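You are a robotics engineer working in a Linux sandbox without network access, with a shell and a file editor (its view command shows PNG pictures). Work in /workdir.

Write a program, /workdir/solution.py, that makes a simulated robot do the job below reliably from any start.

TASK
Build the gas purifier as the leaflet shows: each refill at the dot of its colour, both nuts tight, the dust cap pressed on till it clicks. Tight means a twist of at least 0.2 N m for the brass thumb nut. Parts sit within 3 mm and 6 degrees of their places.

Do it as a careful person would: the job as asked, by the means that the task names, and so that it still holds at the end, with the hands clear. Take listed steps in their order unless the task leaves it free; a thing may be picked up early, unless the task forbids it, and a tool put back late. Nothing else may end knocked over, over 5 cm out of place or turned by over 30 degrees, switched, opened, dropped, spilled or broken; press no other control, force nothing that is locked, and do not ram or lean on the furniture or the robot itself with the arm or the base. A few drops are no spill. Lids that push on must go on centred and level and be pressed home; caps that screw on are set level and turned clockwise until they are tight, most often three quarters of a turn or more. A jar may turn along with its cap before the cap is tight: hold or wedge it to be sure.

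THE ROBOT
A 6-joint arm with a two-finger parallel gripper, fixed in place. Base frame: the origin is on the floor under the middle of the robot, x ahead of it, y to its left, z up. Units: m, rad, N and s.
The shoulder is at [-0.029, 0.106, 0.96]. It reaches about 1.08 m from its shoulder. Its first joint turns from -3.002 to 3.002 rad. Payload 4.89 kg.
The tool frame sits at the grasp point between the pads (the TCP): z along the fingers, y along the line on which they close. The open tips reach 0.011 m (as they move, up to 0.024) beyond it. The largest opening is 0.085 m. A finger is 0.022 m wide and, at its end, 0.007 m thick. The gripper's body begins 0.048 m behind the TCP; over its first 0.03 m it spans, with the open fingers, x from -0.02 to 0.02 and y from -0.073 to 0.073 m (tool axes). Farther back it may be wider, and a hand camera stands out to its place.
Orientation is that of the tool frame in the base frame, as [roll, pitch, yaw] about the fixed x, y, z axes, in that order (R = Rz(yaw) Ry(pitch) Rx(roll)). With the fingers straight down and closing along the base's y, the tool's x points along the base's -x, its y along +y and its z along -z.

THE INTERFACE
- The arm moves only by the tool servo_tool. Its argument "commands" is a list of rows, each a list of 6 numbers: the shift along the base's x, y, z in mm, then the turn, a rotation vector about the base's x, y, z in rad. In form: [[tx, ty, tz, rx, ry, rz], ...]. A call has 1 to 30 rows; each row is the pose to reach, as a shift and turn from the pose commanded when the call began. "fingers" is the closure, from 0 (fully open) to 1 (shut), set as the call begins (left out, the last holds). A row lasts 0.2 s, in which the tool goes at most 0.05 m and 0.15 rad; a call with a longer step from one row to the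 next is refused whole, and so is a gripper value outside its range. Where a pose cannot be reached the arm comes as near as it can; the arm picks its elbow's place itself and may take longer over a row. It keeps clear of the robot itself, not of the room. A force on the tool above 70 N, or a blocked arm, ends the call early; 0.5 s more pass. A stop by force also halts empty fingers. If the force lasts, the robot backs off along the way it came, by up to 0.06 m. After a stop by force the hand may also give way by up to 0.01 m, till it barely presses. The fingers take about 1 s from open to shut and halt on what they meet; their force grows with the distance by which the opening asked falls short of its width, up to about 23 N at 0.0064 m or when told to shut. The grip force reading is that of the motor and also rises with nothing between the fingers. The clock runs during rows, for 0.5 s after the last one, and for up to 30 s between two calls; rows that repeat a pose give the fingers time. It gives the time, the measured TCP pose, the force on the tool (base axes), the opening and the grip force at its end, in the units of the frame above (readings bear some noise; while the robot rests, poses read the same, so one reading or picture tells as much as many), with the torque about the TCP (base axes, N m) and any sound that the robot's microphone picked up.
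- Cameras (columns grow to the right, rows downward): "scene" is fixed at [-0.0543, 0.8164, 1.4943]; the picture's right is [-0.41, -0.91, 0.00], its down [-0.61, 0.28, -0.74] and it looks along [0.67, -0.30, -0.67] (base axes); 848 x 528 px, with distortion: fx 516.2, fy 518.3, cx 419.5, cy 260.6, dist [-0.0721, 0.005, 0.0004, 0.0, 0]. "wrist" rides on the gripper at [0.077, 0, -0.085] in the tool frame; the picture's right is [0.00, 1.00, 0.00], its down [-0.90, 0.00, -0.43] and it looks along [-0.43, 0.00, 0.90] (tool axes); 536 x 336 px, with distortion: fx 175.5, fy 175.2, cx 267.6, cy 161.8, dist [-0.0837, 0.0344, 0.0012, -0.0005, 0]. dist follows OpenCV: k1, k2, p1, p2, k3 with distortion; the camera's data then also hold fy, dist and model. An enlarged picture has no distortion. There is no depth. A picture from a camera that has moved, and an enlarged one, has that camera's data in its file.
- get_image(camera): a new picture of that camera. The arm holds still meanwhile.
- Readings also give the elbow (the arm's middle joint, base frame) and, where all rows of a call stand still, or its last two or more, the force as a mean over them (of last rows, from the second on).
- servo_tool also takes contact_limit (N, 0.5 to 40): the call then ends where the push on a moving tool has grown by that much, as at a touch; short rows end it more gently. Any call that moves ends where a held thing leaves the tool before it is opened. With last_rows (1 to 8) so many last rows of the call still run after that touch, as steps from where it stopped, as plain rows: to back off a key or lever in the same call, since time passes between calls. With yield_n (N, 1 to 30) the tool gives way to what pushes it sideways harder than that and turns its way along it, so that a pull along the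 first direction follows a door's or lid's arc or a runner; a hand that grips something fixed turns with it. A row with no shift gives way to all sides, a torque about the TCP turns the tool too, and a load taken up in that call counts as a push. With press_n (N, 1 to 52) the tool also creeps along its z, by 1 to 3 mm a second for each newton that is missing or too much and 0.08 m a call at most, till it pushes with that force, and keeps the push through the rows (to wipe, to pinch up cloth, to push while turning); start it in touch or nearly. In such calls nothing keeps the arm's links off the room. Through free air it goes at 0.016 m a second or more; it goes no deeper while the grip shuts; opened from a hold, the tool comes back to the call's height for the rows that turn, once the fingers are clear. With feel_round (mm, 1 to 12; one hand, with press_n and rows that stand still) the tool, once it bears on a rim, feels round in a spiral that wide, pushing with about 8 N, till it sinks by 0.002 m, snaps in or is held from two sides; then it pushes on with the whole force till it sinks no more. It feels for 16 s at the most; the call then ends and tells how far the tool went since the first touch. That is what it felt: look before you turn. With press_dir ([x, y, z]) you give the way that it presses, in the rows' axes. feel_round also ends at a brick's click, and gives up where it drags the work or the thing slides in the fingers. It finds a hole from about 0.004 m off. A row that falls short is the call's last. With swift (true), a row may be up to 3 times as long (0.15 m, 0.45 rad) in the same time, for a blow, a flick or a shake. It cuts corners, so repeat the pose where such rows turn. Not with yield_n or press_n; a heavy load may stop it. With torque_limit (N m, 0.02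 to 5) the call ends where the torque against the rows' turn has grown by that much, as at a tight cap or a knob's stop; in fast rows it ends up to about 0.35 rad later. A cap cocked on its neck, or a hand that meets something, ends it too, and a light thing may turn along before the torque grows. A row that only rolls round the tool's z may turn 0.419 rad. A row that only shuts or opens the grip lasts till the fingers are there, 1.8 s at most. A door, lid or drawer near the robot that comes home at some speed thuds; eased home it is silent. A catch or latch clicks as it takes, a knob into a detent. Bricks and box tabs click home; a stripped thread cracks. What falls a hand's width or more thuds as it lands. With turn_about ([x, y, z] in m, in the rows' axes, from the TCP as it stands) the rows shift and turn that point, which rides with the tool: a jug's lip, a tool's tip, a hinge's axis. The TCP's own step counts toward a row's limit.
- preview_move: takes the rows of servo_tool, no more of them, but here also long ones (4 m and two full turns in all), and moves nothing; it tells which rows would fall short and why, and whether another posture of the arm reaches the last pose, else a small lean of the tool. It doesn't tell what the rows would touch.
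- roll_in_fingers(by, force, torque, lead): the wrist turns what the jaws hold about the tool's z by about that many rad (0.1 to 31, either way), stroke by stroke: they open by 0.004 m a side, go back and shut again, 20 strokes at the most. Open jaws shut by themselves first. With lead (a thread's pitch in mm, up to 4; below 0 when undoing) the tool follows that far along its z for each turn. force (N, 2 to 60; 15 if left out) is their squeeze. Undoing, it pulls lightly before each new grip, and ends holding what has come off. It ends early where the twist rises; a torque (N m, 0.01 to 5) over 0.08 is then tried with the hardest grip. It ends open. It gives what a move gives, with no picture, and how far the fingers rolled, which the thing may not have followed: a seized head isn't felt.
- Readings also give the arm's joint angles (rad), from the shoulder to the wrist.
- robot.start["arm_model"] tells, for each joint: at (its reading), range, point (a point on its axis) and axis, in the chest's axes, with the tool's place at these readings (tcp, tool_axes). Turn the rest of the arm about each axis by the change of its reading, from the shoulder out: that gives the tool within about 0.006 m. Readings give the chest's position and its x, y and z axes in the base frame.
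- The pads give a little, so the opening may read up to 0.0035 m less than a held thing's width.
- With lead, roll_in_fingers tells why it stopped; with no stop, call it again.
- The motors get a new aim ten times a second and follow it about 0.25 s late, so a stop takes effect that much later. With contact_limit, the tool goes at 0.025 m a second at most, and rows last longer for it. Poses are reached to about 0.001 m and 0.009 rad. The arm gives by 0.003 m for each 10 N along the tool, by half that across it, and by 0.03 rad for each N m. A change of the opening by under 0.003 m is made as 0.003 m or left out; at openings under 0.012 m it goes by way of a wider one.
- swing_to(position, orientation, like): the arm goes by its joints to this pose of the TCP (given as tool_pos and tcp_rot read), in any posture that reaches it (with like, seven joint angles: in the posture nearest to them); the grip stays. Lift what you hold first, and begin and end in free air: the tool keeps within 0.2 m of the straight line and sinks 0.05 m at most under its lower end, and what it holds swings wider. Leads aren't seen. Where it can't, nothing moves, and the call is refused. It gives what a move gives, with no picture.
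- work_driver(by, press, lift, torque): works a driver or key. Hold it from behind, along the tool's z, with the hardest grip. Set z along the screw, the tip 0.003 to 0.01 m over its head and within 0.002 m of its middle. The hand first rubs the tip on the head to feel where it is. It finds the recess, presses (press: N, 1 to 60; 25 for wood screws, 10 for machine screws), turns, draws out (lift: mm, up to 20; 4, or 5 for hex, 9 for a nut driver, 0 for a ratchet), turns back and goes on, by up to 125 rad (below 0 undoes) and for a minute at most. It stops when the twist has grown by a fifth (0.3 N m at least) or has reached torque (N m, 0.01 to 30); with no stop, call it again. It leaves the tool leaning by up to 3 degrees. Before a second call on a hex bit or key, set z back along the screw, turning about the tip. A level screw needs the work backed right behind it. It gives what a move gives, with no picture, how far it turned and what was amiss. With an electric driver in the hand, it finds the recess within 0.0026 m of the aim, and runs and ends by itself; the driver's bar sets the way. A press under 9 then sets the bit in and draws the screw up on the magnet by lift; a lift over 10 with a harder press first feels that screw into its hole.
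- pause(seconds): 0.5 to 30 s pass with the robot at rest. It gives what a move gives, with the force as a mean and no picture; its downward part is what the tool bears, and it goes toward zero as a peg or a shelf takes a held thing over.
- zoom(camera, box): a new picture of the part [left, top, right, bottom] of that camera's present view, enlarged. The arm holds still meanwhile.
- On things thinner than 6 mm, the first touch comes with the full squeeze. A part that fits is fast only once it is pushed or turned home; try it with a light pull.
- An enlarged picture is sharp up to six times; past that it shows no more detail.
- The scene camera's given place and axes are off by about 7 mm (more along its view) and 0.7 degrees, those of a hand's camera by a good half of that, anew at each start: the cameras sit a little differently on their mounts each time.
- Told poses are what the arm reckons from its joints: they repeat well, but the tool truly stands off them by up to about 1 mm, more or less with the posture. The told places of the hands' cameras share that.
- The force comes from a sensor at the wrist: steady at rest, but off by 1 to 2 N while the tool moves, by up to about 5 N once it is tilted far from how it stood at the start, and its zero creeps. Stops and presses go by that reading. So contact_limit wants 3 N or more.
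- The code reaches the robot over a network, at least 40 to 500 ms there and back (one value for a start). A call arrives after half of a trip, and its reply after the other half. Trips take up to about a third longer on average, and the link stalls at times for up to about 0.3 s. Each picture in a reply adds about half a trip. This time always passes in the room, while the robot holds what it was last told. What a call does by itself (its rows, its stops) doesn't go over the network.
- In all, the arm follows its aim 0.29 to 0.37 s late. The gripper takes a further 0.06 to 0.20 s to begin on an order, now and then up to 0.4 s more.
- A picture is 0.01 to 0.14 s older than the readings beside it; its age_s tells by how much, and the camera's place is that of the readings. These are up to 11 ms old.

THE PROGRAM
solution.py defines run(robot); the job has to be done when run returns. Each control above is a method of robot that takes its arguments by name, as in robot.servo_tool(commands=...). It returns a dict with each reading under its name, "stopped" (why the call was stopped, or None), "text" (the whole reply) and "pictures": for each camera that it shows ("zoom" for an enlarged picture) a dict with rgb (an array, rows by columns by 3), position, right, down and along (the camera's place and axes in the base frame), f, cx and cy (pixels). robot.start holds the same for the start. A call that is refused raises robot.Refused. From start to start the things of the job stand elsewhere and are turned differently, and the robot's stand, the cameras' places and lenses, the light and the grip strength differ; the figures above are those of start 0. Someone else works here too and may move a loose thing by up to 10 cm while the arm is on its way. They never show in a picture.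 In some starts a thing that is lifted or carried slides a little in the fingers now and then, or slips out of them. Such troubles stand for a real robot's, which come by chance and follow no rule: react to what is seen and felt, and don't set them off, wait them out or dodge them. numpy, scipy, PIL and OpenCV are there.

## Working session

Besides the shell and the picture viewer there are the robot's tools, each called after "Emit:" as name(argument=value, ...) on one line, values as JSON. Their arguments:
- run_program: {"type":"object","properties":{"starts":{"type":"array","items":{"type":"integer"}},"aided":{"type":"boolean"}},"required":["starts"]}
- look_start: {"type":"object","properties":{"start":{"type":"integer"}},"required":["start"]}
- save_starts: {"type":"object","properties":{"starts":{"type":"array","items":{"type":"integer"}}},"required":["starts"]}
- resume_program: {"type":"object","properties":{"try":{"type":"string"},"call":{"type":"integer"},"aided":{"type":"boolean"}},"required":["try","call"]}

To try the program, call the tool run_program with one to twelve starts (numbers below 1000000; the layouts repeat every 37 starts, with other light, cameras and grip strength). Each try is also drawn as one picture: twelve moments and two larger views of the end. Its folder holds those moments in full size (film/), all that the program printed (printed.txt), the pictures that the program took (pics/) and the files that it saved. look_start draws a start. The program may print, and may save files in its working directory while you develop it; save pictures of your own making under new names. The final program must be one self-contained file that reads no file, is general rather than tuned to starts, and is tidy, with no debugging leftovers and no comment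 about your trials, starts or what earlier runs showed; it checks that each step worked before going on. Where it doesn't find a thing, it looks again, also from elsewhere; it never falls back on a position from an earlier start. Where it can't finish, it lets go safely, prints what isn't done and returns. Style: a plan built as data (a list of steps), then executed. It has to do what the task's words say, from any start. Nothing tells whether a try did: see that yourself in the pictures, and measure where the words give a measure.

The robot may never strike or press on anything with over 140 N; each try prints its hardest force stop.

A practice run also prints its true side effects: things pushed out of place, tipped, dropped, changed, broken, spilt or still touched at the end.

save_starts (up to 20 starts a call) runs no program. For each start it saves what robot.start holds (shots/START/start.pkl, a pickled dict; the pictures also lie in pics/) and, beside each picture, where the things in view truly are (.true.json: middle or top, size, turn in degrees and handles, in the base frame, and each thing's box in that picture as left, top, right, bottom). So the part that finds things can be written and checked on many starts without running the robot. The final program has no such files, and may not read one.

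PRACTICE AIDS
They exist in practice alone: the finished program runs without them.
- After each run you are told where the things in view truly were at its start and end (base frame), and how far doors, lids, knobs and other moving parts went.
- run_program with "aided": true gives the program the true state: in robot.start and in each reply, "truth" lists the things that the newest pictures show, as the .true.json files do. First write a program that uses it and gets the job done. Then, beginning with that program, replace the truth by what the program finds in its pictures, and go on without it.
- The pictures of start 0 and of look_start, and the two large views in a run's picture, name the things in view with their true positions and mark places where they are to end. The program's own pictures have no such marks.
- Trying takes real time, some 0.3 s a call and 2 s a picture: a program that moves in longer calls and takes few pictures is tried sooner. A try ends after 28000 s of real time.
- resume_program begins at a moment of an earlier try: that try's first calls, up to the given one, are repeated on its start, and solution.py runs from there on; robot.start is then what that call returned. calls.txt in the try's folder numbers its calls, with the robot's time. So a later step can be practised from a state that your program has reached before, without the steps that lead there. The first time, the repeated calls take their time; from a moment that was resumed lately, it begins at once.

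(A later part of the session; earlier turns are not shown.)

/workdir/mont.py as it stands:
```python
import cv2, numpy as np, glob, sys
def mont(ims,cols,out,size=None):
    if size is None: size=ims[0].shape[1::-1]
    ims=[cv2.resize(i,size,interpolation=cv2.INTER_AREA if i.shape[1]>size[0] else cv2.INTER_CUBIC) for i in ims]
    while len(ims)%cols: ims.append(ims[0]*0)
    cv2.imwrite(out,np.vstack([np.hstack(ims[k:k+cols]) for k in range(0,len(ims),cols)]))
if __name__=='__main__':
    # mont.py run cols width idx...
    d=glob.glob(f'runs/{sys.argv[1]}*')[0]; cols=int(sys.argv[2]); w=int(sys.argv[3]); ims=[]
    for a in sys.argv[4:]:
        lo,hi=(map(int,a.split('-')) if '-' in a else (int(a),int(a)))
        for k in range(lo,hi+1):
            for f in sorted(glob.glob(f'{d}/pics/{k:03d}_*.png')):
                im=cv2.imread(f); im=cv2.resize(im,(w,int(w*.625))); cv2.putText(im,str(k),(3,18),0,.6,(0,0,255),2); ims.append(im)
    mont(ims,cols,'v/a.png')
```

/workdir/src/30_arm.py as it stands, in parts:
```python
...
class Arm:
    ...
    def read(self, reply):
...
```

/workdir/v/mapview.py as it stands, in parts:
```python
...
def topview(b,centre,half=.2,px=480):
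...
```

```bash
cd /workdir && cat src/70_builder.py src/80_plan.py src/dev_x.py src/dev_run.py src/dev_log.py src/dev_ckpt.py src/dev_survey.py; cat v/mapview.py v/plan.py v/mkmaps.py; ls runs maps
```

```text
# ---------------------------------------------------------------------------------------------
# Handling the parts
# ---------------------------------------------------------------------------------------------

@dataclass(frozen=True)
class Step:
    """A part and its seat on the base, in mm."""
    title: str
    kind: Kind
    seat: tuple
    entry: float            # the height at which it first meets what it goes on
    finish: str = "lay"


class Builder(Scout):
    def check_base(self):
        base = self.base
        view = self.wrist.shoot(padded(apply(base.pose, DOTS), 15 * MM))
        before = base.pose
        if self.load:
            self.load.pose = self.arm.tool @ inverse(self.grip)
        share = fit([view], [base], [Freedom(base, (0.003, 0.003, 0.0005, 0, 0, 0.03), base.middle)], 2.5 * MM, self.bench.things)
        log("base", share, dots_shown(view, base.pose), (inverse(before) @ base.pose)[:3, 3] / MM, bearing((inverse(before) @ base.pose)[:3, 0]) / MM, view=view, things=[base])
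        if share < 0.4:
            base.pose = before
        for thing in self.bench.things:
            if thing.built_in:
                thing.pose = base.pose @ inverse(before) @ thing.pose

    def measure_load(self):
        tool = self.arm.tool
        before = tool @ inverse(self.grip)
        part = Thing(self.load.kind, before)
        view = self.wrist.shoot(padded(part.corners, 6 * MM))
        about = tool[:3, 3] + (fingertip(self.arm.opening) - 5 * MM) * tool[:3, 2]
        axes = tool[:3, :3]
        share = fit([view], [part], [Freedom(part, (0.002, 0.001, 0.0005, 0.01, 0.02, 0.01), about, axes, axes)], 2 * MM)
        self.grip = inverse(part.pose) @ tool
        log("load", share, (part.pose - before)[:3, 3] @ axes / MM, turn_vector(part.pose[:3, :3] @ before[:3, :3].T) @ axes / MM, self.arm.opening / MM, view=view, things=[part])

    def pick(self, part, carry):
        opening = open_width(part.kind)
        part.pose = carry.taken
        tool = part.pose @ carry.grip
        deep = min(fingertip(opening) - apply(inverse(tool), part.corners)[:, 2].min(), 30 * MM)
        self.travel(tool @ frame(-(deep + 20 * MM) * Z), opening)
        view = self.wrist.shoot(padded(part.corners, 10 * MM))
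        spread = (0.003, 0.003, 0.0005, 0, 0, 0 if part.kind.round and abs(part.pose[2, 2]) > 0.9 else 0.03)
        share = fit([view], [part], [Freedom(part, spread, part.middle)], 3 * MM, self.bench.things)
        log("part", share, rate(part, [view]), (part.pose - carry.taken)[:3, 3] / MM, (part.corners[:, 2].min() - self.bench.top) / MM, view=view, things=[part])
        tool = part.pose @ carry.grip
        self.go(tool @ frame(-(deep + 4 * MM) * Z), rest=0)
        stopped = self.arm.move(tool, shift=4 * MM, contact_limit=5)
        log("down", stopped, (inverse(tool) @ self.arm.tool)[:3, 3] / MM)
        hold = part.kind.hold
        self.arm.set_fingers(0)
        log("grip", self.arm.opening / MM, self.arm.reply["grasp_force"], self.arm.force)
        if abs(self.arm.opening / MM - hold.width) > 2:
            raise Trouble("the fingers did not close on the part")
        self.load, self.grip = part, inverse(part.pose) @ self.arm.tool
        self.go(shifted(self.arm.tool, 20 * MM * Z), shift=8 * MM)
        self.measure_load()

    def let_go(self):
        part = self.load
        part.pose = self.arm.tool @ inverse(self.grip)
        self.arm.set_fingers(open_width(part.kind))
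        self.load = None
        self.go(self.arm.tool @ frame(-45 * MM * Z), shift=20 * MM)

    def choose(self, kind):
        part = next(thing for thing in self.bench.things if thing.kind is kind and not thing.built_in)
        self.bench.things.remove(part)
        found = self.seek(kind, part.middle, kind.extent + 25 * MM, 18 * MM)
        if not found:
            raise Trouble("not found")
        return found

    def build_in(self, step):
        part = self.choose(step.kind)
        seat = frame(np.array(step.seat) * MM)
        lift = 7 * MM * (step.finish == 'spring') * Z
        places = [shifted(pose, lift) for pose in spins(part.kind, self.base.pose @ seat) if pose[2, 2] > 0]
        carry = self.bench.best_carry(part, top_grips(part.kind, part.kind.hold.tilt), places, lambda tool: 1.5 * (1 + tool[:3, 0] @ self.base.pose[:3, 1]))
        if not carry:
            raise Trouble("no grip")
        seat = inverse(self.base.pose) @ shifted(carry.left, -lift)
        log("carry", carry.cost, np.arcsin(carry.grip[0, 2]) / DEG, bearing((seat @ carry.grip)[:3, 0]) / DEG)
        self.pick(part, carry)

        def at(height):
            return shifted(self.base.pose @ seat, (height - step.seat[2]) * MM * Z) @ self.grip

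        def off():
            return (inverse(self.base.pose @ frame(seat[:3, 3])) @ self.arm.tool @ inverse(self.grip))[:3, 3] / MM

        self.travel(at(CARRY_HEIGHT / MM))
        self.check_base()
        if step.finish == "spring":
            self.go(at(SPIGOT_TOP + 6))
            self.measure_load()
            self.check_base()
            self.go(at(SPIGOT_TOP + 2))
            for h in (0, -2, -4, -6, -10):
                stopped = self.arm.move(at(SPIGOT_TOP + h), shift=2 * MM)
                log("over", h, stopped and stopped[:30], self.arm.opening / MM, self.arm.reply["grasp_force"], view=self.wrist.shoot(padded(apply(at(SPIGOT_TOP + h) @ inverse(self.grip), RING.corners), 10 * MM)))
            stopped = self.arm.move(at(PLATE + 6), shift=2 * MM, contact_limit=4)
            log("insert", stopped and stopped[:18], off(), self.arm.opening / MM, self.arm.force, self.arm.torque, view=self.wrist.shoot(padded(apply(self.base.pose @ seat, RING.corners), 20 * MM)))
            self.let_go()
            part.built_in = True
            part.pose = self.base.pose @ seat
            log("check", view=self.wrist.shoot(padded(part.corners, 10 * MM)), things=[part])
            return
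        self.go(at(step.entry + 12))
        self.measure_load()
        self.check_base()
        self.go(at(step.entry + 3), shift=5 * MM)
        log("entry", off())
        self.arm.sounds.clear()
        stopped = self.arm.move(at((step.entry if step.finish == "spring" else step.seat[2]) - 3), shift=2 * MM, contact_limit=4)
        log("insert", stopped and stopped[:18], off(), self.arm.force, self.arm.torque)
        if step.finish == "lay" and off()[2] > 2:
            self.arm.run_rows([self.arm.tool] * 8, press_n=8, press_dir=[0, 0, -1], feel_round=2)
            log("feel", off(), self.arm.reply["text"].split("chest axes")[1][50:])
            self.arm.move(at(step.seat[2] - 3), shift=2 * MM, contact_limit=4)
            log("insert", off(), self.arm.force, self.arm.torque)
        if step.finish == "press":
            for force in (14, 19):
                if not self.arm.sounds:
                    self.arm.run_rows([self.arm.tool] * 6, press_n=force, press_dir=[0, 0, -1])
                    log("press", off())
        if step.finish == "spring":
            self.arm.set_fingers(41 * MM)
            log("sprung", self.arm.opening / MM, view=self.wrist.shoot(padded(apply(self.base.pose @ seat, RING.corners), 20 * MM)))
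            stopped = self.arm.move(at(step.seat[2] + 1), shift=4 * MM, contact_limit=4)
            log("guide", stopped and stopped[:18], off(), self.arm.force)
        if step.finish == "screw":
            for _ in range(4):
                self.arm.read(self.robot.roll_in_fingers(by=31, lead=1.0, torque=0.28))
                log("roll", off(), self.arm.reply["stopped"], self.arm.reply["text"].split("chest axes")[1][50:], self.arm.torque)
                if "twist" in self.arm.reply["text"]:
                    break
        elif step.finish == "lay":
            self.measure_load()
        self.let_go()
        part.built_in = True
        part.pose = self.base.pose @ seat
        view = self.wrist.shoot(padded(part.corners, 10 * MM))
        share = fit([view], [part], [Freedom(part, (0.002, 0.002, 0.002, 0.02, 0.02, 0 if part.kind.round else 0.02), part.middle)], 2 * MM, self.bench.things)
        log("check", share, rate(part, [view]), (inverse(self.base.pose @ frame(seat[:3, 3])) @ part.pose)[:3, 3] / MM, view=view, things=[part])


# ---------------------------------------------------------------------------------------------
# The plan
# ---------------------------------------------------------------------------------------------

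COLOURS = ("blue", "green", "black")
PLAN = [
    Step("dust cap on the port", CAP, (*PORT, 31), 42, "press"),
    *(Step(f"seal ring at the {c} dot", RING, (x, ROW, PLATE), BOSS_TOP, "spring") for c, x in zip(COLOURS, COLUMNS)),
    *(Step(f"frit at the {c} dot", FRIT, (x, ROW, BOSS_TOP), SPIGOT_TOP) for c, x in zip(COLOURS, COLUMNS)),
    *(Step(f"{kind.name} at its dot", kind, (x, ROW, 49), SPIGOT_TOP) for kind, x in zip(REFILLS, COLUMNS)),
    *(Step(f"sleeve at the {c} dot", SLEEVE, (x, ROW, 31), 121) for c, x in zip(COLOURS, COLUMNS)),
    *(Step(f"head at the {c} dot", HEAD, (x, ROW, 126), 134) for c, x in zip(COLOURS, COLUMNS)),
    Step("clamp bar", BAR, (0, ROW, 146), STUD_TOP),
    *(Step(f"thumb nut at the {c} end", NUT, (x, ROW, 158), STUD_TOP, "screw")
      for c, x in (("blue", -108), ("black", 108))),
]
def ring(B,x):
    A=B.arm; part=B.choose(RING); seat=frame(np.array([x,ROW,PLATE])*MM)
    places=[shifted(p,.008*Z) for p in spins(RING,B.base.pose@seat) if p[2,2]>0]
    c=B.bench.best_carry(part,top_grips(RING,0),places,lambda tool: 1.5*(1+tool[:3,0]@B.base.pose[:3,1]))
    if not c: raise Trouble('no grip')
    seat=inverse(B.base.pose)@shifted(c.left,-.008*Z); part.pose=c.taken; tool=part.pose@c.grip
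    B.travel(tool@frame(-.025*Z),.05); v=B.wrist.shoot(padded(part.corners,.01))
    part.pose[2,3]=B.bench.top+.0152
    fit([v],[part],[Freedom(part,(.003,.003,.0002,0,0,0),part.middle)],.003,B.bench.things)
    tool=part.pose@c.grip
    def st(tag,pic=True): log(tag,(A.tool-tool)[:3,3]/MM,A.opening/MM,A.reply['grasp_force'],A.force,'LEFT'*('left the' in str(A.reply['stopped'])),view=B.wrist.shoot(padded(apply(A.tool@inverse(c.grip),RING.corners),.01)) if pic else None)
    def squeeze():
        fs=[A.reply['grasp_force']]
        for _ in range(2): A.read(B.robot.pause(seconds=.5)); fs.append(A.reply['grasp_force'])
        return np.array(fs)
    def slide():
        P=A.tool@inverse(B.grip); v=B.wrist.shoot(padded(apply(P,RING.corners),.015))
        ss=np.arange(-2,14,.5); r=[rate(Thing(RING,shifted(P,-s*MM*Z)),[v]) for s in ss]
        top=np.array(r)>max(r)-.03
        return ss[top].mean(),max(r),v
    w=None; held=False; lifts=0
    while not held:
        B.go(tool@frame(-.012*Z),rest=0); A.move(tool,shift=.004,contact_limit=5)
        if w is None: A.set_fingers(.035); st('firm',0); w=A.opening-.0006
        for _ in range(6):
            A.set_fingers(.044); A.run_rows([A.tool]*2,w); fs=squeeze(); f=fs.mean(); log('light',w/MM,A.opening/MM,fs)
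            if .4<=f<=1.6: break
            w+=.0002 if f>1.6 else -.0002
        B.grip=inverse(part.pose)@A.tool
        A.move(shifted(A.tool,.012*Z),shift=.002); s,r,v=slide(); fs=squeeze(); held=s<3.6 and fs.mean()>.25
        log('lift',held,s,r,A.opening/MM,fs,'LEFT'*('left the' in str(A.reply['stopped'])),view=v)
        lifts+=1
        if not held:
            A.move(shifted(tool,(min(s,12)+1)*MM*Z),shift=.003,contact_limit=4); A.set_fingers(.05)
            if lifts>6: raise Trouble('not lifted')
    B.load=part
    def at(h): return shifted(B.base.pose@seat,(h-PLATE)*MM*Z)@B.grip
    def off(): return (inverse(B.base.pose@frame(seat[:3,3]))@A.tool@inverse(B.grip))[:3,3]/MM
    B.travel(at(190)); B.check_base(); B.go(at(SPIGOT_TOP+12)); B.check_base(); s,r,v=slide(); log('over',s,r,A.opening/MM,squeeze(),view=v)
    if r<.5: raise Trouble('lost')
    A.move(at(SPIGOT_TOP-10),shift=.003,contact_limit=5); A.set_fingers(.033); st('round',0)
    if A.opening>.037:
        s,r,v=slide(); B.grip=frame(s*MM*Z*np.sign(seat[2,2]))@B.grip
        T=Thing(RING,A.tool@inverse(B.grip)); ax=A.tool[:3,:3]; b=T.pose
        sh=fit([v],[T],[Freedom(T,(.0003,.001,.002,.05,.1,0),T.middle,ax,ax)],.002); B.grip=inverse(T.pose)@A.tool
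        log('load',s,sh,(T.pose-b)[:3,3]@ax/MM,turn_vector(T.pose[:3,:3]@b[:3,:3].T)@ax/DEG,view=v,things=[T])
        tip=(fingertip(.04)+(inverse(T.pose)@A.tool)[2,3]*-1)/MM; low=at(PLATE+max(tip,0)+1)
        B.go(at(BOSS_TOP+4),shift=.004)
        s=A.move(low,shift=.002,contact_limit=3); log('insert',s and s[:18],tip,off())
        if off()[2]>9:
            here=at(off()[2]+PLATE)
            A.run_rows([shifted(here,.001*heading(k*np.pi/4)) for k in range(10)]+[here]*2,press_n=3); log('wiggle',off(),A.force)
            s=A.move(low,shift=.002,contact_limit=3); log('insert',s and s[:18],tip,off())
    A.set_fingers(.05); B.load=None; part.built_in=True; part.pose=B.base.pose@seat
    over=frame(part.pose[:3,3]+(fingertip(.031)+.005)*Z,(part.pose@c.grip)[:3,:3])
    B.go(shifted(over,.012*Z)); A.set_fingers(.031); s=A.move(shifted(over,-.003*Z),shift=.002,contact_limit=4); log('touch',s and s[:18],(A.tool-over)[:3,3]/MM,A.force)
    B.go(shifted(over,.03*Z)); log('free',view=B.wrist.shoot(padded(part.corners,.012)),things=[part])
_bi=Builder.build_in
Builder.build_in=lambda B,step: ring(B,step.seat[0]) if step.kind is RING else _bi(B,step)

def run(robot):
    import traceback
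    first=0
    if STATE: B,first=restore(robot,STATE)
    else: B=Builder(Counted(robot,robot.start))
    ROBOT[0]=B
    try:
        if not STATE: B.survey()
        fails=0
        for k,step in enumerate(PLAN):
            if k<first or (ONLY and k not in ONLY): continue
            log('STEP',k,step.title,'call',CALLS[0]); checkpoint(B,k)
            try: B.build_in(step)
            except Trouble as e:
                log('TROUBLE',e); fails+=1; B.load=None; B.arm.set_fingers(open_width(step.kind)); B.arm.move(shifted(B.arm.tool,.05*Z))
                if fails>3: break
        checkpoint(B,k+1)
    except Exception as e:
        traceback.print_exc(); log('ERROR',repr(e))
    dump(B.robot)


import pickle, time
LOG=[]; TRUTH={}; SHOW=True; ROBOT=[None]; VIEWS=[]
_shoot=Camera.crop
def _logged(self,*a):
    v=_shoot(self,*a); v.index=len(VIEWS)
    VIEWS.append(dict(name=self.name,tool=v.tool,opening=self.arm.opening,position=v.told[:3,3],right=v.told[:3,0],down=v.told[:3,1],along=v.told[:3,2],f=v.f,cx=v.centre[0],cy=v.centre[1]))
    return v
Camera.crop=_logged
LOGF=[None]
def log(tag,*a,view=None,things=()):
    def f(x):
        if isinstance(x,np.ndarray): return '['+' '.join('%.2f'%y for y in x.ravel())+']'
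        return '%.2f'%x if isinstance(x,(float,np.floating)) else str(x).replace('\n',' | ')
    if LOGF[0] is None: LOGF[0]=open('log.txt','w')
    t=ROBOT[0].arm.reply['t'] if ROBOT[0] else 0
    LOGF[0].write('%6.1f %s%s %s\n'%(t,tag,'' if view is None else '#%d'%view.index,' '.join(map(f,a)))); LOGF[0].flush()
    if view is not None: LOG.append(dict(tag=tag,view=view.index,cam=view.camera.pose,things=[(t.kind.name,t.pose) for t in things],all=[(t.kind.name,t.pose) for t in ROBOT[0].bench.things] if ROBOT[0] and ROBOT[0].bench else []))
def dump(robot):
    pickle.dump(dict(log=LOG,views=VIEWS,truth=TRUTH,start=robot.start,white=ROBOT[0].wrist.white),open('log.pkl','wb'))


import base64, zlib, copy, io
CALLS=[0]
class Counted:
    def __init__(s,robot,start): s._r=robot; s.start=start; s.Refused=robot.Refused
    def __getattr__(s,n):
        f=getattr(s._r,n)
        def g(**k):
            r=f(**k); CALLS[0]+=1; return r
        return g
KINDS={k.name:k for k in [*[v for v in list(globals().values()) if isinstance(v,Kind)],*REFILLS]}
class P(pickle.Pickler):
    def persistent_id(s,o): return ('kind',o.name) if isinstance(o,Kind) else None
class U(pickle.Unpickler):
    def persistent_load(s,p): return KINDS[p[1]]
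def pack(B,extra):
    st=dict(B.robot.start); st['pictures']={k:dict(v,rgb=v['rgb'].shape) for k,v in st['pictures'].items()}; st.pop('truth',None)
    b=B.bench; ids={id(t):i for i,t in enumerate(b.things)}
    D=dict(start=st,cam=B.wrist.pose,white=B.wrist.white,top=b.top,things=[(t.kind,dict((k,v) for k,v in t.__dict__.items() if k!='kind')) for t in b.things],base=ids[id(B.base)],
           maps=[m.astype(np.float32) for m in (b.clutter,b.boards,b.bare)],reply={k:v for k,v in B.arm.reply.items() if k not in('pictures','truth')},calls=CALLS[0],extra=extra)
    f=io.BytesIO(); P(f).dump(D); return zlib.compress(f.getvalue())
def checkpoint(B,k):
    open('ck%02d_call%d.bin'%(k,CALLS[0]),'wb').write(pack(B,k))
def restore(robot,blob):
    D=U(io.BytesIO(zlib.decompress(base64.b64decode(blob)))).load(); st=D['start']
    for v in st['pictures'].values(): v['rgb']=np.full(v['rgb'],128,np.uint8)
    B=Builder(Counted(robot,st)); B.wrist.pose,B.wrist.white=D['cam'],D['white']; B.arm.read(D['reply']); CALLS[0]=D['calls']
    b=B.bench=Bench(B.arm.linkage,D['top']); b.clutter,b.boards,b.bare=[m.astype(float) for m in D['maps']]
    for kind,d in D['things']:
        t=Thing(kind,d['pose']); t.__dict__.update(d); b.things.append(t)
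    B.base=b.things[D['base']]
    return B,D['extra']
STATE=None; ONLY=None

def survey(B):
    arm,W,S=B.arm,B.wrist,B.scene
    for m,sh in [((.5,.5),1),((.5,.5),.5)]+[((x,y),.5) for y in (.5,.75,.25) for x in (.25,.75,.5) if (x,y)!=(.5,.5)]:
        v=S.crop(np.array(m),sh); pose=sight_base(v); log('sight',pose is not None,view=v)
        if pose is not None: break
    base=B.base=Thing(BASE,pose)
    G=apply(pose,DOTS[1]); home=bearing(G-arm.linkage.root)+np.pi; V=[]
    def top(a): return frame(G+[0,0,.24],axes_from(heading(home+a*DEG),-Z))
    def lean(a,l): return W.tool_for(G+.36*(np.sin(l*DEG)*heading(home+a*DEG)+np.cos(l*DEG)*Z),home+a*DEG,(l-25)*DEG)
    arm.move(shifted(arm.tool,max(top(0)[2,3]-arm.tool[2,3],0)*Z),rest=0)
    seen=[]
    for k,tool in enumerate((top(110),top(0),top(-110),lean(-60,40),lean(40,-2))):
        if k in (1,2): arm.roll(110*DEG)
        else: arm.move(tool,rest=2)
        if k==0:
            v=W.shoot(padded(apply(base.pose,DOTS),.09)); W.balance(v.rgb); base.pose=sight_base(v); log('first',base.pose[:3,3]*1000,(base.pose-pose)[:3,3]*1000,view=v)
        v=W.shoot(padded(apply(base.pose,DOTS),.025)); p=sight_base(v); log('calview',p is not None,view=v)
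        V.append(v)
        if p is not None: seen.append((v,v.project(apply(p,DOTS[:2]))))
    fr=lambda:[Freedom(W,(.005,)*3+(.01,)*3,np.zeros(3)),Freedom(base,(.02,.02,.02,0,0,.1),base.middle)]
    solve(lambda:np.concatenate([(v.project(apply(base.pose,DOTS[:2]))-o).ravel() for v,o in seen]),fr(),np.zeros(10),lambda m:1/(1+(m/5)**2),6)
    sh=fit(V,[base],fr(),1.5*MM)
    log('cal',sh,base.pose[2,3]*1000,W.pose[:3,3]/MM,turn_vector(W.pose[:3,:3])/MM,view=V[0],things=[base])
    c=base.middle; c[2]=base.pose[2,3]; out=unit((c-arm.linkage.root)*[1,1,0]); M=frame(c,axes_from(np.cross(out,Z),Z)); side=bearing(-out)
    for u in np.linspace(-.4,.4,5):
        tool=W.tool_for(apply(M,[u,-.16,.42]),side,0)
        s=arm.move(tool); log('near',s,bool(arm.linkage.solve(tool)),view=W.crop(np.array([.5,.31]),.6))
    for u in np.linspace(.44,-.44,9):
        tool=W.tool_for(apply(M,[u,-.06,.42]),side,18*DEG)
        s=arm.move(tool); log('far',s,bool(arm.linkage.solve(tool)),view=W.crop(np.array([.5,.38]),.55))
def run(robot):
    B=ROBOT[0]=Builder(robot)
    try: survey(B)
    except Exception as e:
        import traceback; traceback.print_exc()
    dump(robot)
exec(open('/workdir/off.py').read())
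log=lambda *a,**k:None
exec(open('/workdir/src/dev_ckpt.py').read())
def topview(b,centre,half=.2,px=480):
    im=np.full((px,px,3),255,np.uint8); out=unit((centre-b.linkage.root)*[1,1,0]); zone=frame(np.r_[centre[:2],b.top],axes_from(cross(out,Z),Z))
    def put(pts,col=None,r=1):
        L=apply(inverse(zone),pts); L=L[np.argsort(L[:,2])]
        for p in L:
            c=col or tuple(int(x) for x in cv2.applyColorMap(np.uint8([[np.clip(p[2]/.25*255,0,255)]]),cv2.COLORMAP_JET)[0,0])
            cv2.circle(im,(int(px/2+p[0]/half*px/2),int(px/2-p[1]/half*px/2)),r,c,-1)
    put(b.bare,(200,255,200),3); put(b.boards,(180,180,180),2); put(b.clutter,None,2)
    for t in b.things: put(apply(t.pose,t.kind.skin),(0,0,0) if 'refill' not in t.kind.name else (200,0,200))
    return im
if __name__=='__main__':
  ims=[]
  for a in sys.argv[1:]:
    n,run,name=a.split(':'); b=U(open('maps/%02d.pkl'%int(n),'rb')).load(); t=[t for t in b.things if t.kind.name.startswith(name)][-1]
    R=Run('%s_start%s'%(run,n)); vs=R.views('near','far'); v=min(vs,key=lambda v:norm(v.project(t.middle)-v.size/2))
    ims+=[topview(b,t.middle),patch(v,[t]+[x for x in b.things if x is not t and x.kind is not BASE],.3,480)]
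  mont(ims,4,'v/a.png')
exec(open('/workdir/off.py').read())
log=lambda *a,**k:None
exec(open('/workdir/src/dev_ckpt.py').read())
def desc(t,b): return 'tilt %3.0f low %4.1f r %.2f'%(np.arccos(np.clip(t.pose[2,2],-1,1))/DEG,(t.corners[:,2].min()-b.top)/MM,norm((t.middle-b.linkage.root)[:2]))
for n in sys.argv[1:]:
    b=U(open('maps/%02d.pkl'%int(n),'rb')).load(); base=next(t for t in b.things if t.kind is BASE); print('==',n); t0=time.time()
    b.things.sort(key=lambda t:(not t.upright,norm(t.middle-b.linkage.root)))
    for step in PLAN:
        for k in range(6):
            if not b.loose(step.kind): print('  MISSING',step.title); break
            part=b.loose(step.kind)[0]; seat=base.pose@frame(np.array(step.seat)*MM); t1=time.time()
            c=b.best_carry(part,top_grips(part.kind),[p for p in spins(part.kind,seat) if p[2,2]>0],lambda tool: 1.5*(1+tool[:3,0]@base.pose[:3,1]))
            if c:
                if c.cost>7 or k: print('  %-28s'%step.title,desc(part,b),'cost %.1f'%c.cost,'grip %.0f'%(np.arcsin(c.grip[0,2])/DEG),np.round(c.grip[:3,3]/MM))
                part.pose=seat; part.built_in=True; break
            c=b.way_round(part)
            if c:
                print('  %-28s'%step.title,desc(part,b),'STAGE cost %.1f grip %.0f hand %.0f->%.0f'%(c.cost,np.arcsin(c.grip[0,2])/DEG,*(np.arccos(-(p@c.grip)[2,2])/DEG for p in(c.taken,c.left))),'%.1fs'%(time.time()-t1)); part.pose=c.left
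            else:
                print('  %-28s'%step.title,desc(part,b),'NO GRIP'); b.things.remove(part); b.things.append(part)
                if len(b.loose(step.kind))==1: break
    print('  %.0fs'%(time.time()-t0),flush=True)
exec(open('/workdir/off.py').read())
log=lambda *a,**k:None
exec(open('/workdir/src/dev_ckpt.py').read())
for R in runs(*sys.argv[1:]):
    views=R.views('near')+R.views('far'); far=R.views('far'); top=R.base.pose[2,3]
    if not far: print(R.n,'no far',set(e['tag'] for e in R.log)); continue
    b=Bench(R.arm.linkage,top); zone=R.zone; chart=Chart(zone,(0.62,0.33))
    b.clutter,b.boards,b.bare=find_clutter(far,zone),find_boards(views,chart),find_bare(views,chart); b.add(R.base)
    for kind,count in STOCK:
        for s,t in find_parts(kind,count,views,chart,b.things)[:count]: b.add(t)
    with open('maps/%02d.pkl'%R.n,'wb') as f: P(f).dump(b)
    print(R.n,len(b.things),len(b.clutter),len(b.bare),flush=True)
maps:
00.pkl
01.pkl
02.pkl
03.pkl
04.pkl
05.pkl
08.pkl
22.pkl
24.pkl

runs:
003_start9
004_start9
005_start9
006_start9
007_start14
007_start31
008_start11
008_start12
008_start13
008_start15
008_start21
008_start23
008_start24
008_start27
008_start29
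008_start32
008_start6
008_start8
009_start0
009_start1
009_start2
009_start4
010_start1
011_start22
011_start24
011_start3
011_start8
012_start0
012_start1
012_start2
012_start4
013_start0
014_start0
015_start0
016_start0
017_start0
018_start0
019_start2
020_start2
021_start0
022_start0
023_start0
023_start1
023_start2
023_start4
024_start0
024_start1
024_start2
024_start4
025_start0
025_start1
025_start2
025_start4
026_start0
026_start1
026_start2
026_start4
027_start4
028_start4
029_start0
029_start1
029_start2
029_start4
030_start0
030_start1
030_start2
030_start4
031_start0
031_start1
031_start2
031_start5
```

```bash
cd /workdir && cat off.py show.py lg.sh; ls v | head -80; ls runs/008_start11 runs/008_start11/pics | head -50
```

```text
import glob,pickle,sys,time,json
for f in sorted(glob.glob('/workdir/src/[1-8]*.py')): exec(compile(open(f).read(),f,'exec'))
from mont import mont
class FakeRobot:
    def __init__(s,start): s.start=start
class Run:
    def __init__(s,d):
        d=glob.glob(f'/workdir/runs/{d}')[0] if not d.startswith('/') else d
        s.d=d; s.n=int(d.split('start')[1]); s.D=D=pickle.load(open(d+'/log.pkl','rb')); s.arm=Arm(FakeRobot(D['start']))
        s.C={k:Camera(s.arm,k) for k in ('wrist','scene')}; s.W=s.C['wrist']; s.files=sorted(glob.glob(d+'/pics/*_zoom.png')); s.log=D['log']; s.cache={}; s.files=s.files[len(s.files)-len(D['views']):]
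        for e in s.log:
            if e['tag']=='cal': s.W.pose=e['cam']; s.base=Thing(BASE,e['things'][0][1])
        first=[e for e in s.log if e['tag']=='first']
        if first: s.W.balance(s.view(first[0]['view']).rgb)
        if 'white' in D: s.W.white=D['white']
    def view(s,k):
        if k not in s.cache:
            e=s.D['views'][k]; s.cache[k]=View(s.C[e['name']],dict(e,rgb=cv2.imread(s.files[k])[...,::-1].copy()),e['tool'],e['opening'])
        return s.cache[k]
    def views(s,*tags): return [s.view(e['view']) for e in s.log if e['tag'] in tags]
    @property
    def truth(s):
        J=json.load(open(glob.glob(f'/workdir/shots/{s.n%37}/**/*scene.true.json',recursive=True)[0])); return J if isinstance(J,list) else J['things']
    @property
    def zone(s):
        c=s.base.middle; c[2]=s.base.pose[2,3]; out=unit((c-s.arm.linkage.root)*[1,1,0]); return frame(c,axes_from(np.cross(out,Z),Z))
def kind_of(name): return next(k for k in globals().values() if isinstance(k,Kind) and k.name==name) if 'refill' not in name else next(k for k in REFILLS if k.name==name)
def draw(view,things,k=1,others=()):
    im=cv2.resize(view.rgb[...,::-1],None,fx=k,fy=k,interpolation=cv2.INTER_CUBIC).copy()
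    for t in things:
        p,_=open_edges(view,t,others)
        for u in view.project(apply(t.pose,p)): cv2.circle(im,tuple(np.rint((u+.5)*k-.5).astype(int).tolist()),0 if k<2 else 1,(255,0,255),-1)
    return im
class Old(Run):
    def __init__(s,d):
        s.d=d; s.n=int(d.split('start')[1]); D=pickle.load(open(d+'/log.pkl','rb')); s.arm=Arm(FakeRobot(pickle.load(open(f'shots/{s.n}/start.pkl','rb'))))
        s.C={k:Camera(s.arm,k) for k in ('wrist','scene')}; s.W=s.C['wrist']; s.files=sorted(glob.glob(d+'/pics/*_zoom.png')); s.cache={}
        s.D=dict(views=D['log']); s.log=[dict(tag={'survey':'near'}.get(e['tag'],e['tag']),view=k) for k,e in enumerate(D['log'])]
        s.W.pose,_,bp=pickle.load(open('v/cal.pkl','rb'))[d.replace('/workdir/','')]; s.base=Thing(BASE,shifted(bp,-.001*Z)); s.W.balance(*[v.rgb for v in s.views('near')])
OLD=sorted(glob.glob('runs/00[78]_*'),key=lambda d:int(d.split('start')[1]))
def runs(*pats):
    for p in pats:
        for d in (OLD if p=='old' else sorted(glob.glob('/workdir/runs/'+p))):
            R=Old(d) if '/007_' in d or '/008_' in d else Run(d)
            R.W.balance(*[v.rgb for v in R.views('near','far')]); yield R
def patch(view,things,size=.12,px=240,others=()):
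    c=view.project(things[0].middle); k=px/(size*view.scale(things[0].middle)); A=np.array([[k,0,px/2-k*c[0]],[0,k,px/2-k*c[1]]])
    im=cv2.warpAffine(view.rgb[...,::-1],A,(px,px),flags=cv2.INTER_CUBIC)
    for t in things:
        p,_=open_edges(view,t,others)
        for u in view.project(apply(t.pose,p)): cv2.circle(im,tuple(np.rint((u-c)*k+px/2).astype(int).tolist()),0,(255,0,255),-1)
    return im
def load_ck(run,k):
    import base64
    g=globals(); 
    if 'restore' not in g:
        g.setdefault('log',lambda *a,**k:None); exec(open('/workdir/src/dev_ckpt.py').read(),g)
    f=glob.glob(f'/workdir/runs/{run}/ck{k:02d}_*')[0]
    class R0: Refused=Exception
    return restore(R0(),base64.b64encode(open(f,'rb').read()))[0]
# show.py RUNPATTERN tag[,tag] [from] [to] [cols] : overlays of logged fits
exec(open('/workdir/off.py').read())
ims=[]; tags=sys.argv[2].split(','); lo=int(sys.argv[3]) if len(sys.argv)>3 else 0; hi=int(sys.argv[4]) if len(sys.argv)>4 else 9999; cols=int(sys.argv[5]) if len(sys.argv)>5 else 4
for d in sorted(glob.glob('/workdir/runs/'+sys.argv[1])):
    R=Run(d)
    for e in R.log:
        if e['tag'] in tags and lo<=e['view']<=hi:
            v=R.view(e['view']); T=[Thing(kind_of(n),p) for n,p in e['things']]
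            im=draw(v,T,1); im=cv2.resize(im,(1920//cols,1200//cols),interpolation=cv2.INTER_AREA) if im.shape[1]!=1920//cols else im
            cv2.putText(im,'%d %s#%d'%(R.n,e['tag'],e['view']),(3,18),0,.6,(0,0,255),2); ims.append(im)
mont(ims,cols,'/workdir/v/a.png'); print(len(ims))
#!/bin/bash
# lg.sh RUNPATTERN [egrep pattern]
for d in /workdir/runs/$1; do echo "== $(basename $d)"; grep -v -E " (near|far|round|calview)#" $d/log.txt | grep -E "${2:-.}" | sed 's/np.float64//g' | cut -c1-${3:-230}; done
a.png
b.png
cal.pkl
m0.png
m12.png
m16.png
m4.png
m8.png
mapview.py
mkmaps.py
o1.txt
o2.txt
plan.py
r0.png
r12.png
r24.png
r36.png
spread.py
t10.py
t11.py
t12.py
t13.py
t14.py
t15.py
t2.py
t3.py
t4.py
t5.py
t6.py
t7.py
t8.py
t9.py
x.pkl
runs/008_start11:
calls.txt
film
film.png
log.pkl
pics
printed.txt
solution.py

runs/008_start11/pics:
000_scene.json
000_scene.png
000_wrist.json
000_wrist.png
001_zoom.json
001_zoom.png
004_zoom.json
004_zoom.png
006_zoom.json
006_zoom.png
009_zoom.json
009_zoom.png
011_zoom.json
011_zoom.png
014_zoom.json
014_zoom.png
016_zoom.json
016_zoom.png
017_zoom.json
017_zoom.png
018_zoom.json
018_zoom.png
021_zoom.json
021_zoom.png
022_zoom.json
022_zoom.png
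024_zoom.json
024_zoom.png
025_zoom.json
025_zoom.png
028_zoom.json
028_zoom.png
029_zoom.json
029_zoom.png
030_zoom.json
030_zoom.png
031_zoom.json
031_zoom.png
```

View /workdir/start0/pics/000_scene.png

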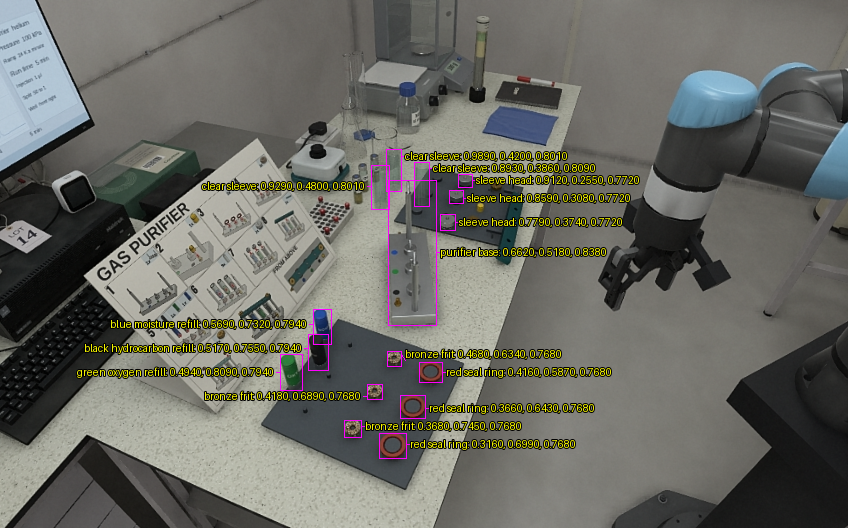

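```bash
cd /workdir && echo $PYTHONPATH; time PYTHONPATH=/workdir timeout 200 python3 v/mapview.py 8:011:green 24:011:blue 24:011:black 5:031:black 2>&1 | tail; ls -la v/a.png
```

```text
Traceback (most recent call last):
  File "/workdir/v/mapview.py", line 1, in <module>
    exec(open('/workdir/off.py').read())
    ~~~~^^^^^^^^^^^^^^^^^^^^^^^^^^^^^^^^
  File "<string>", line 2, in <module>
  File "/workdir/src/10_geometry.py", line 9, in <module>
    import cv2
ModuleNotFoundError: No module named 'cv2'
-rw-r--r-- 1 agent agent 3654801 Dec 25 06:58 v/a.png
real	0m0.093s
user	0m0.087s
sys	0m0.008s
```

```bash
cd /workdir && time timeout 200 python3 v/mapview.py 8:011:green 24:011:blue 24:011:black 5:031:black 2>&1 | tail; ls -la v/a.png
```

```text
-rw-r--r-- 1 agent agent 3654801 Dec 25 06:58 v/a.png
real	3m20.017s
user	3m19.584s
sys	0m0.162s
```

```bash
cd /workdir && python3 - <<'E'
s=open('v/mapview.py').read()
s=s.replace("def topview(","LUT=cv2.applyColorMap(np.arange(256,dtype=np.uint8)[None],cv2.COLORMAP_JET)[0].tolist()\ndef topview(")
s=s.replace("tuple(int(x) for x in cv2.applyColorMap(np.uint8([[np.clip(p[2]/.25*255,0,255)]]),cv2.COLORMAP_JET)[0,0])","LUT[int(np.clip(p[2]/.25*255,0,255))]")
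open('v/mapview.py','w').write(s)
E
time timeout 200 python3 v/mapview.py 8:011:green 24:011:blue 24:011:black 5:031:black 2>&1 | tail; ls -la v/a.png
```

```text
-rw-r--r-- 1 agent agent 1510735 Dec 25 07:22 v/a.png
real	0m3.283s
user	0m2.873s
sys	0m0.345s
```

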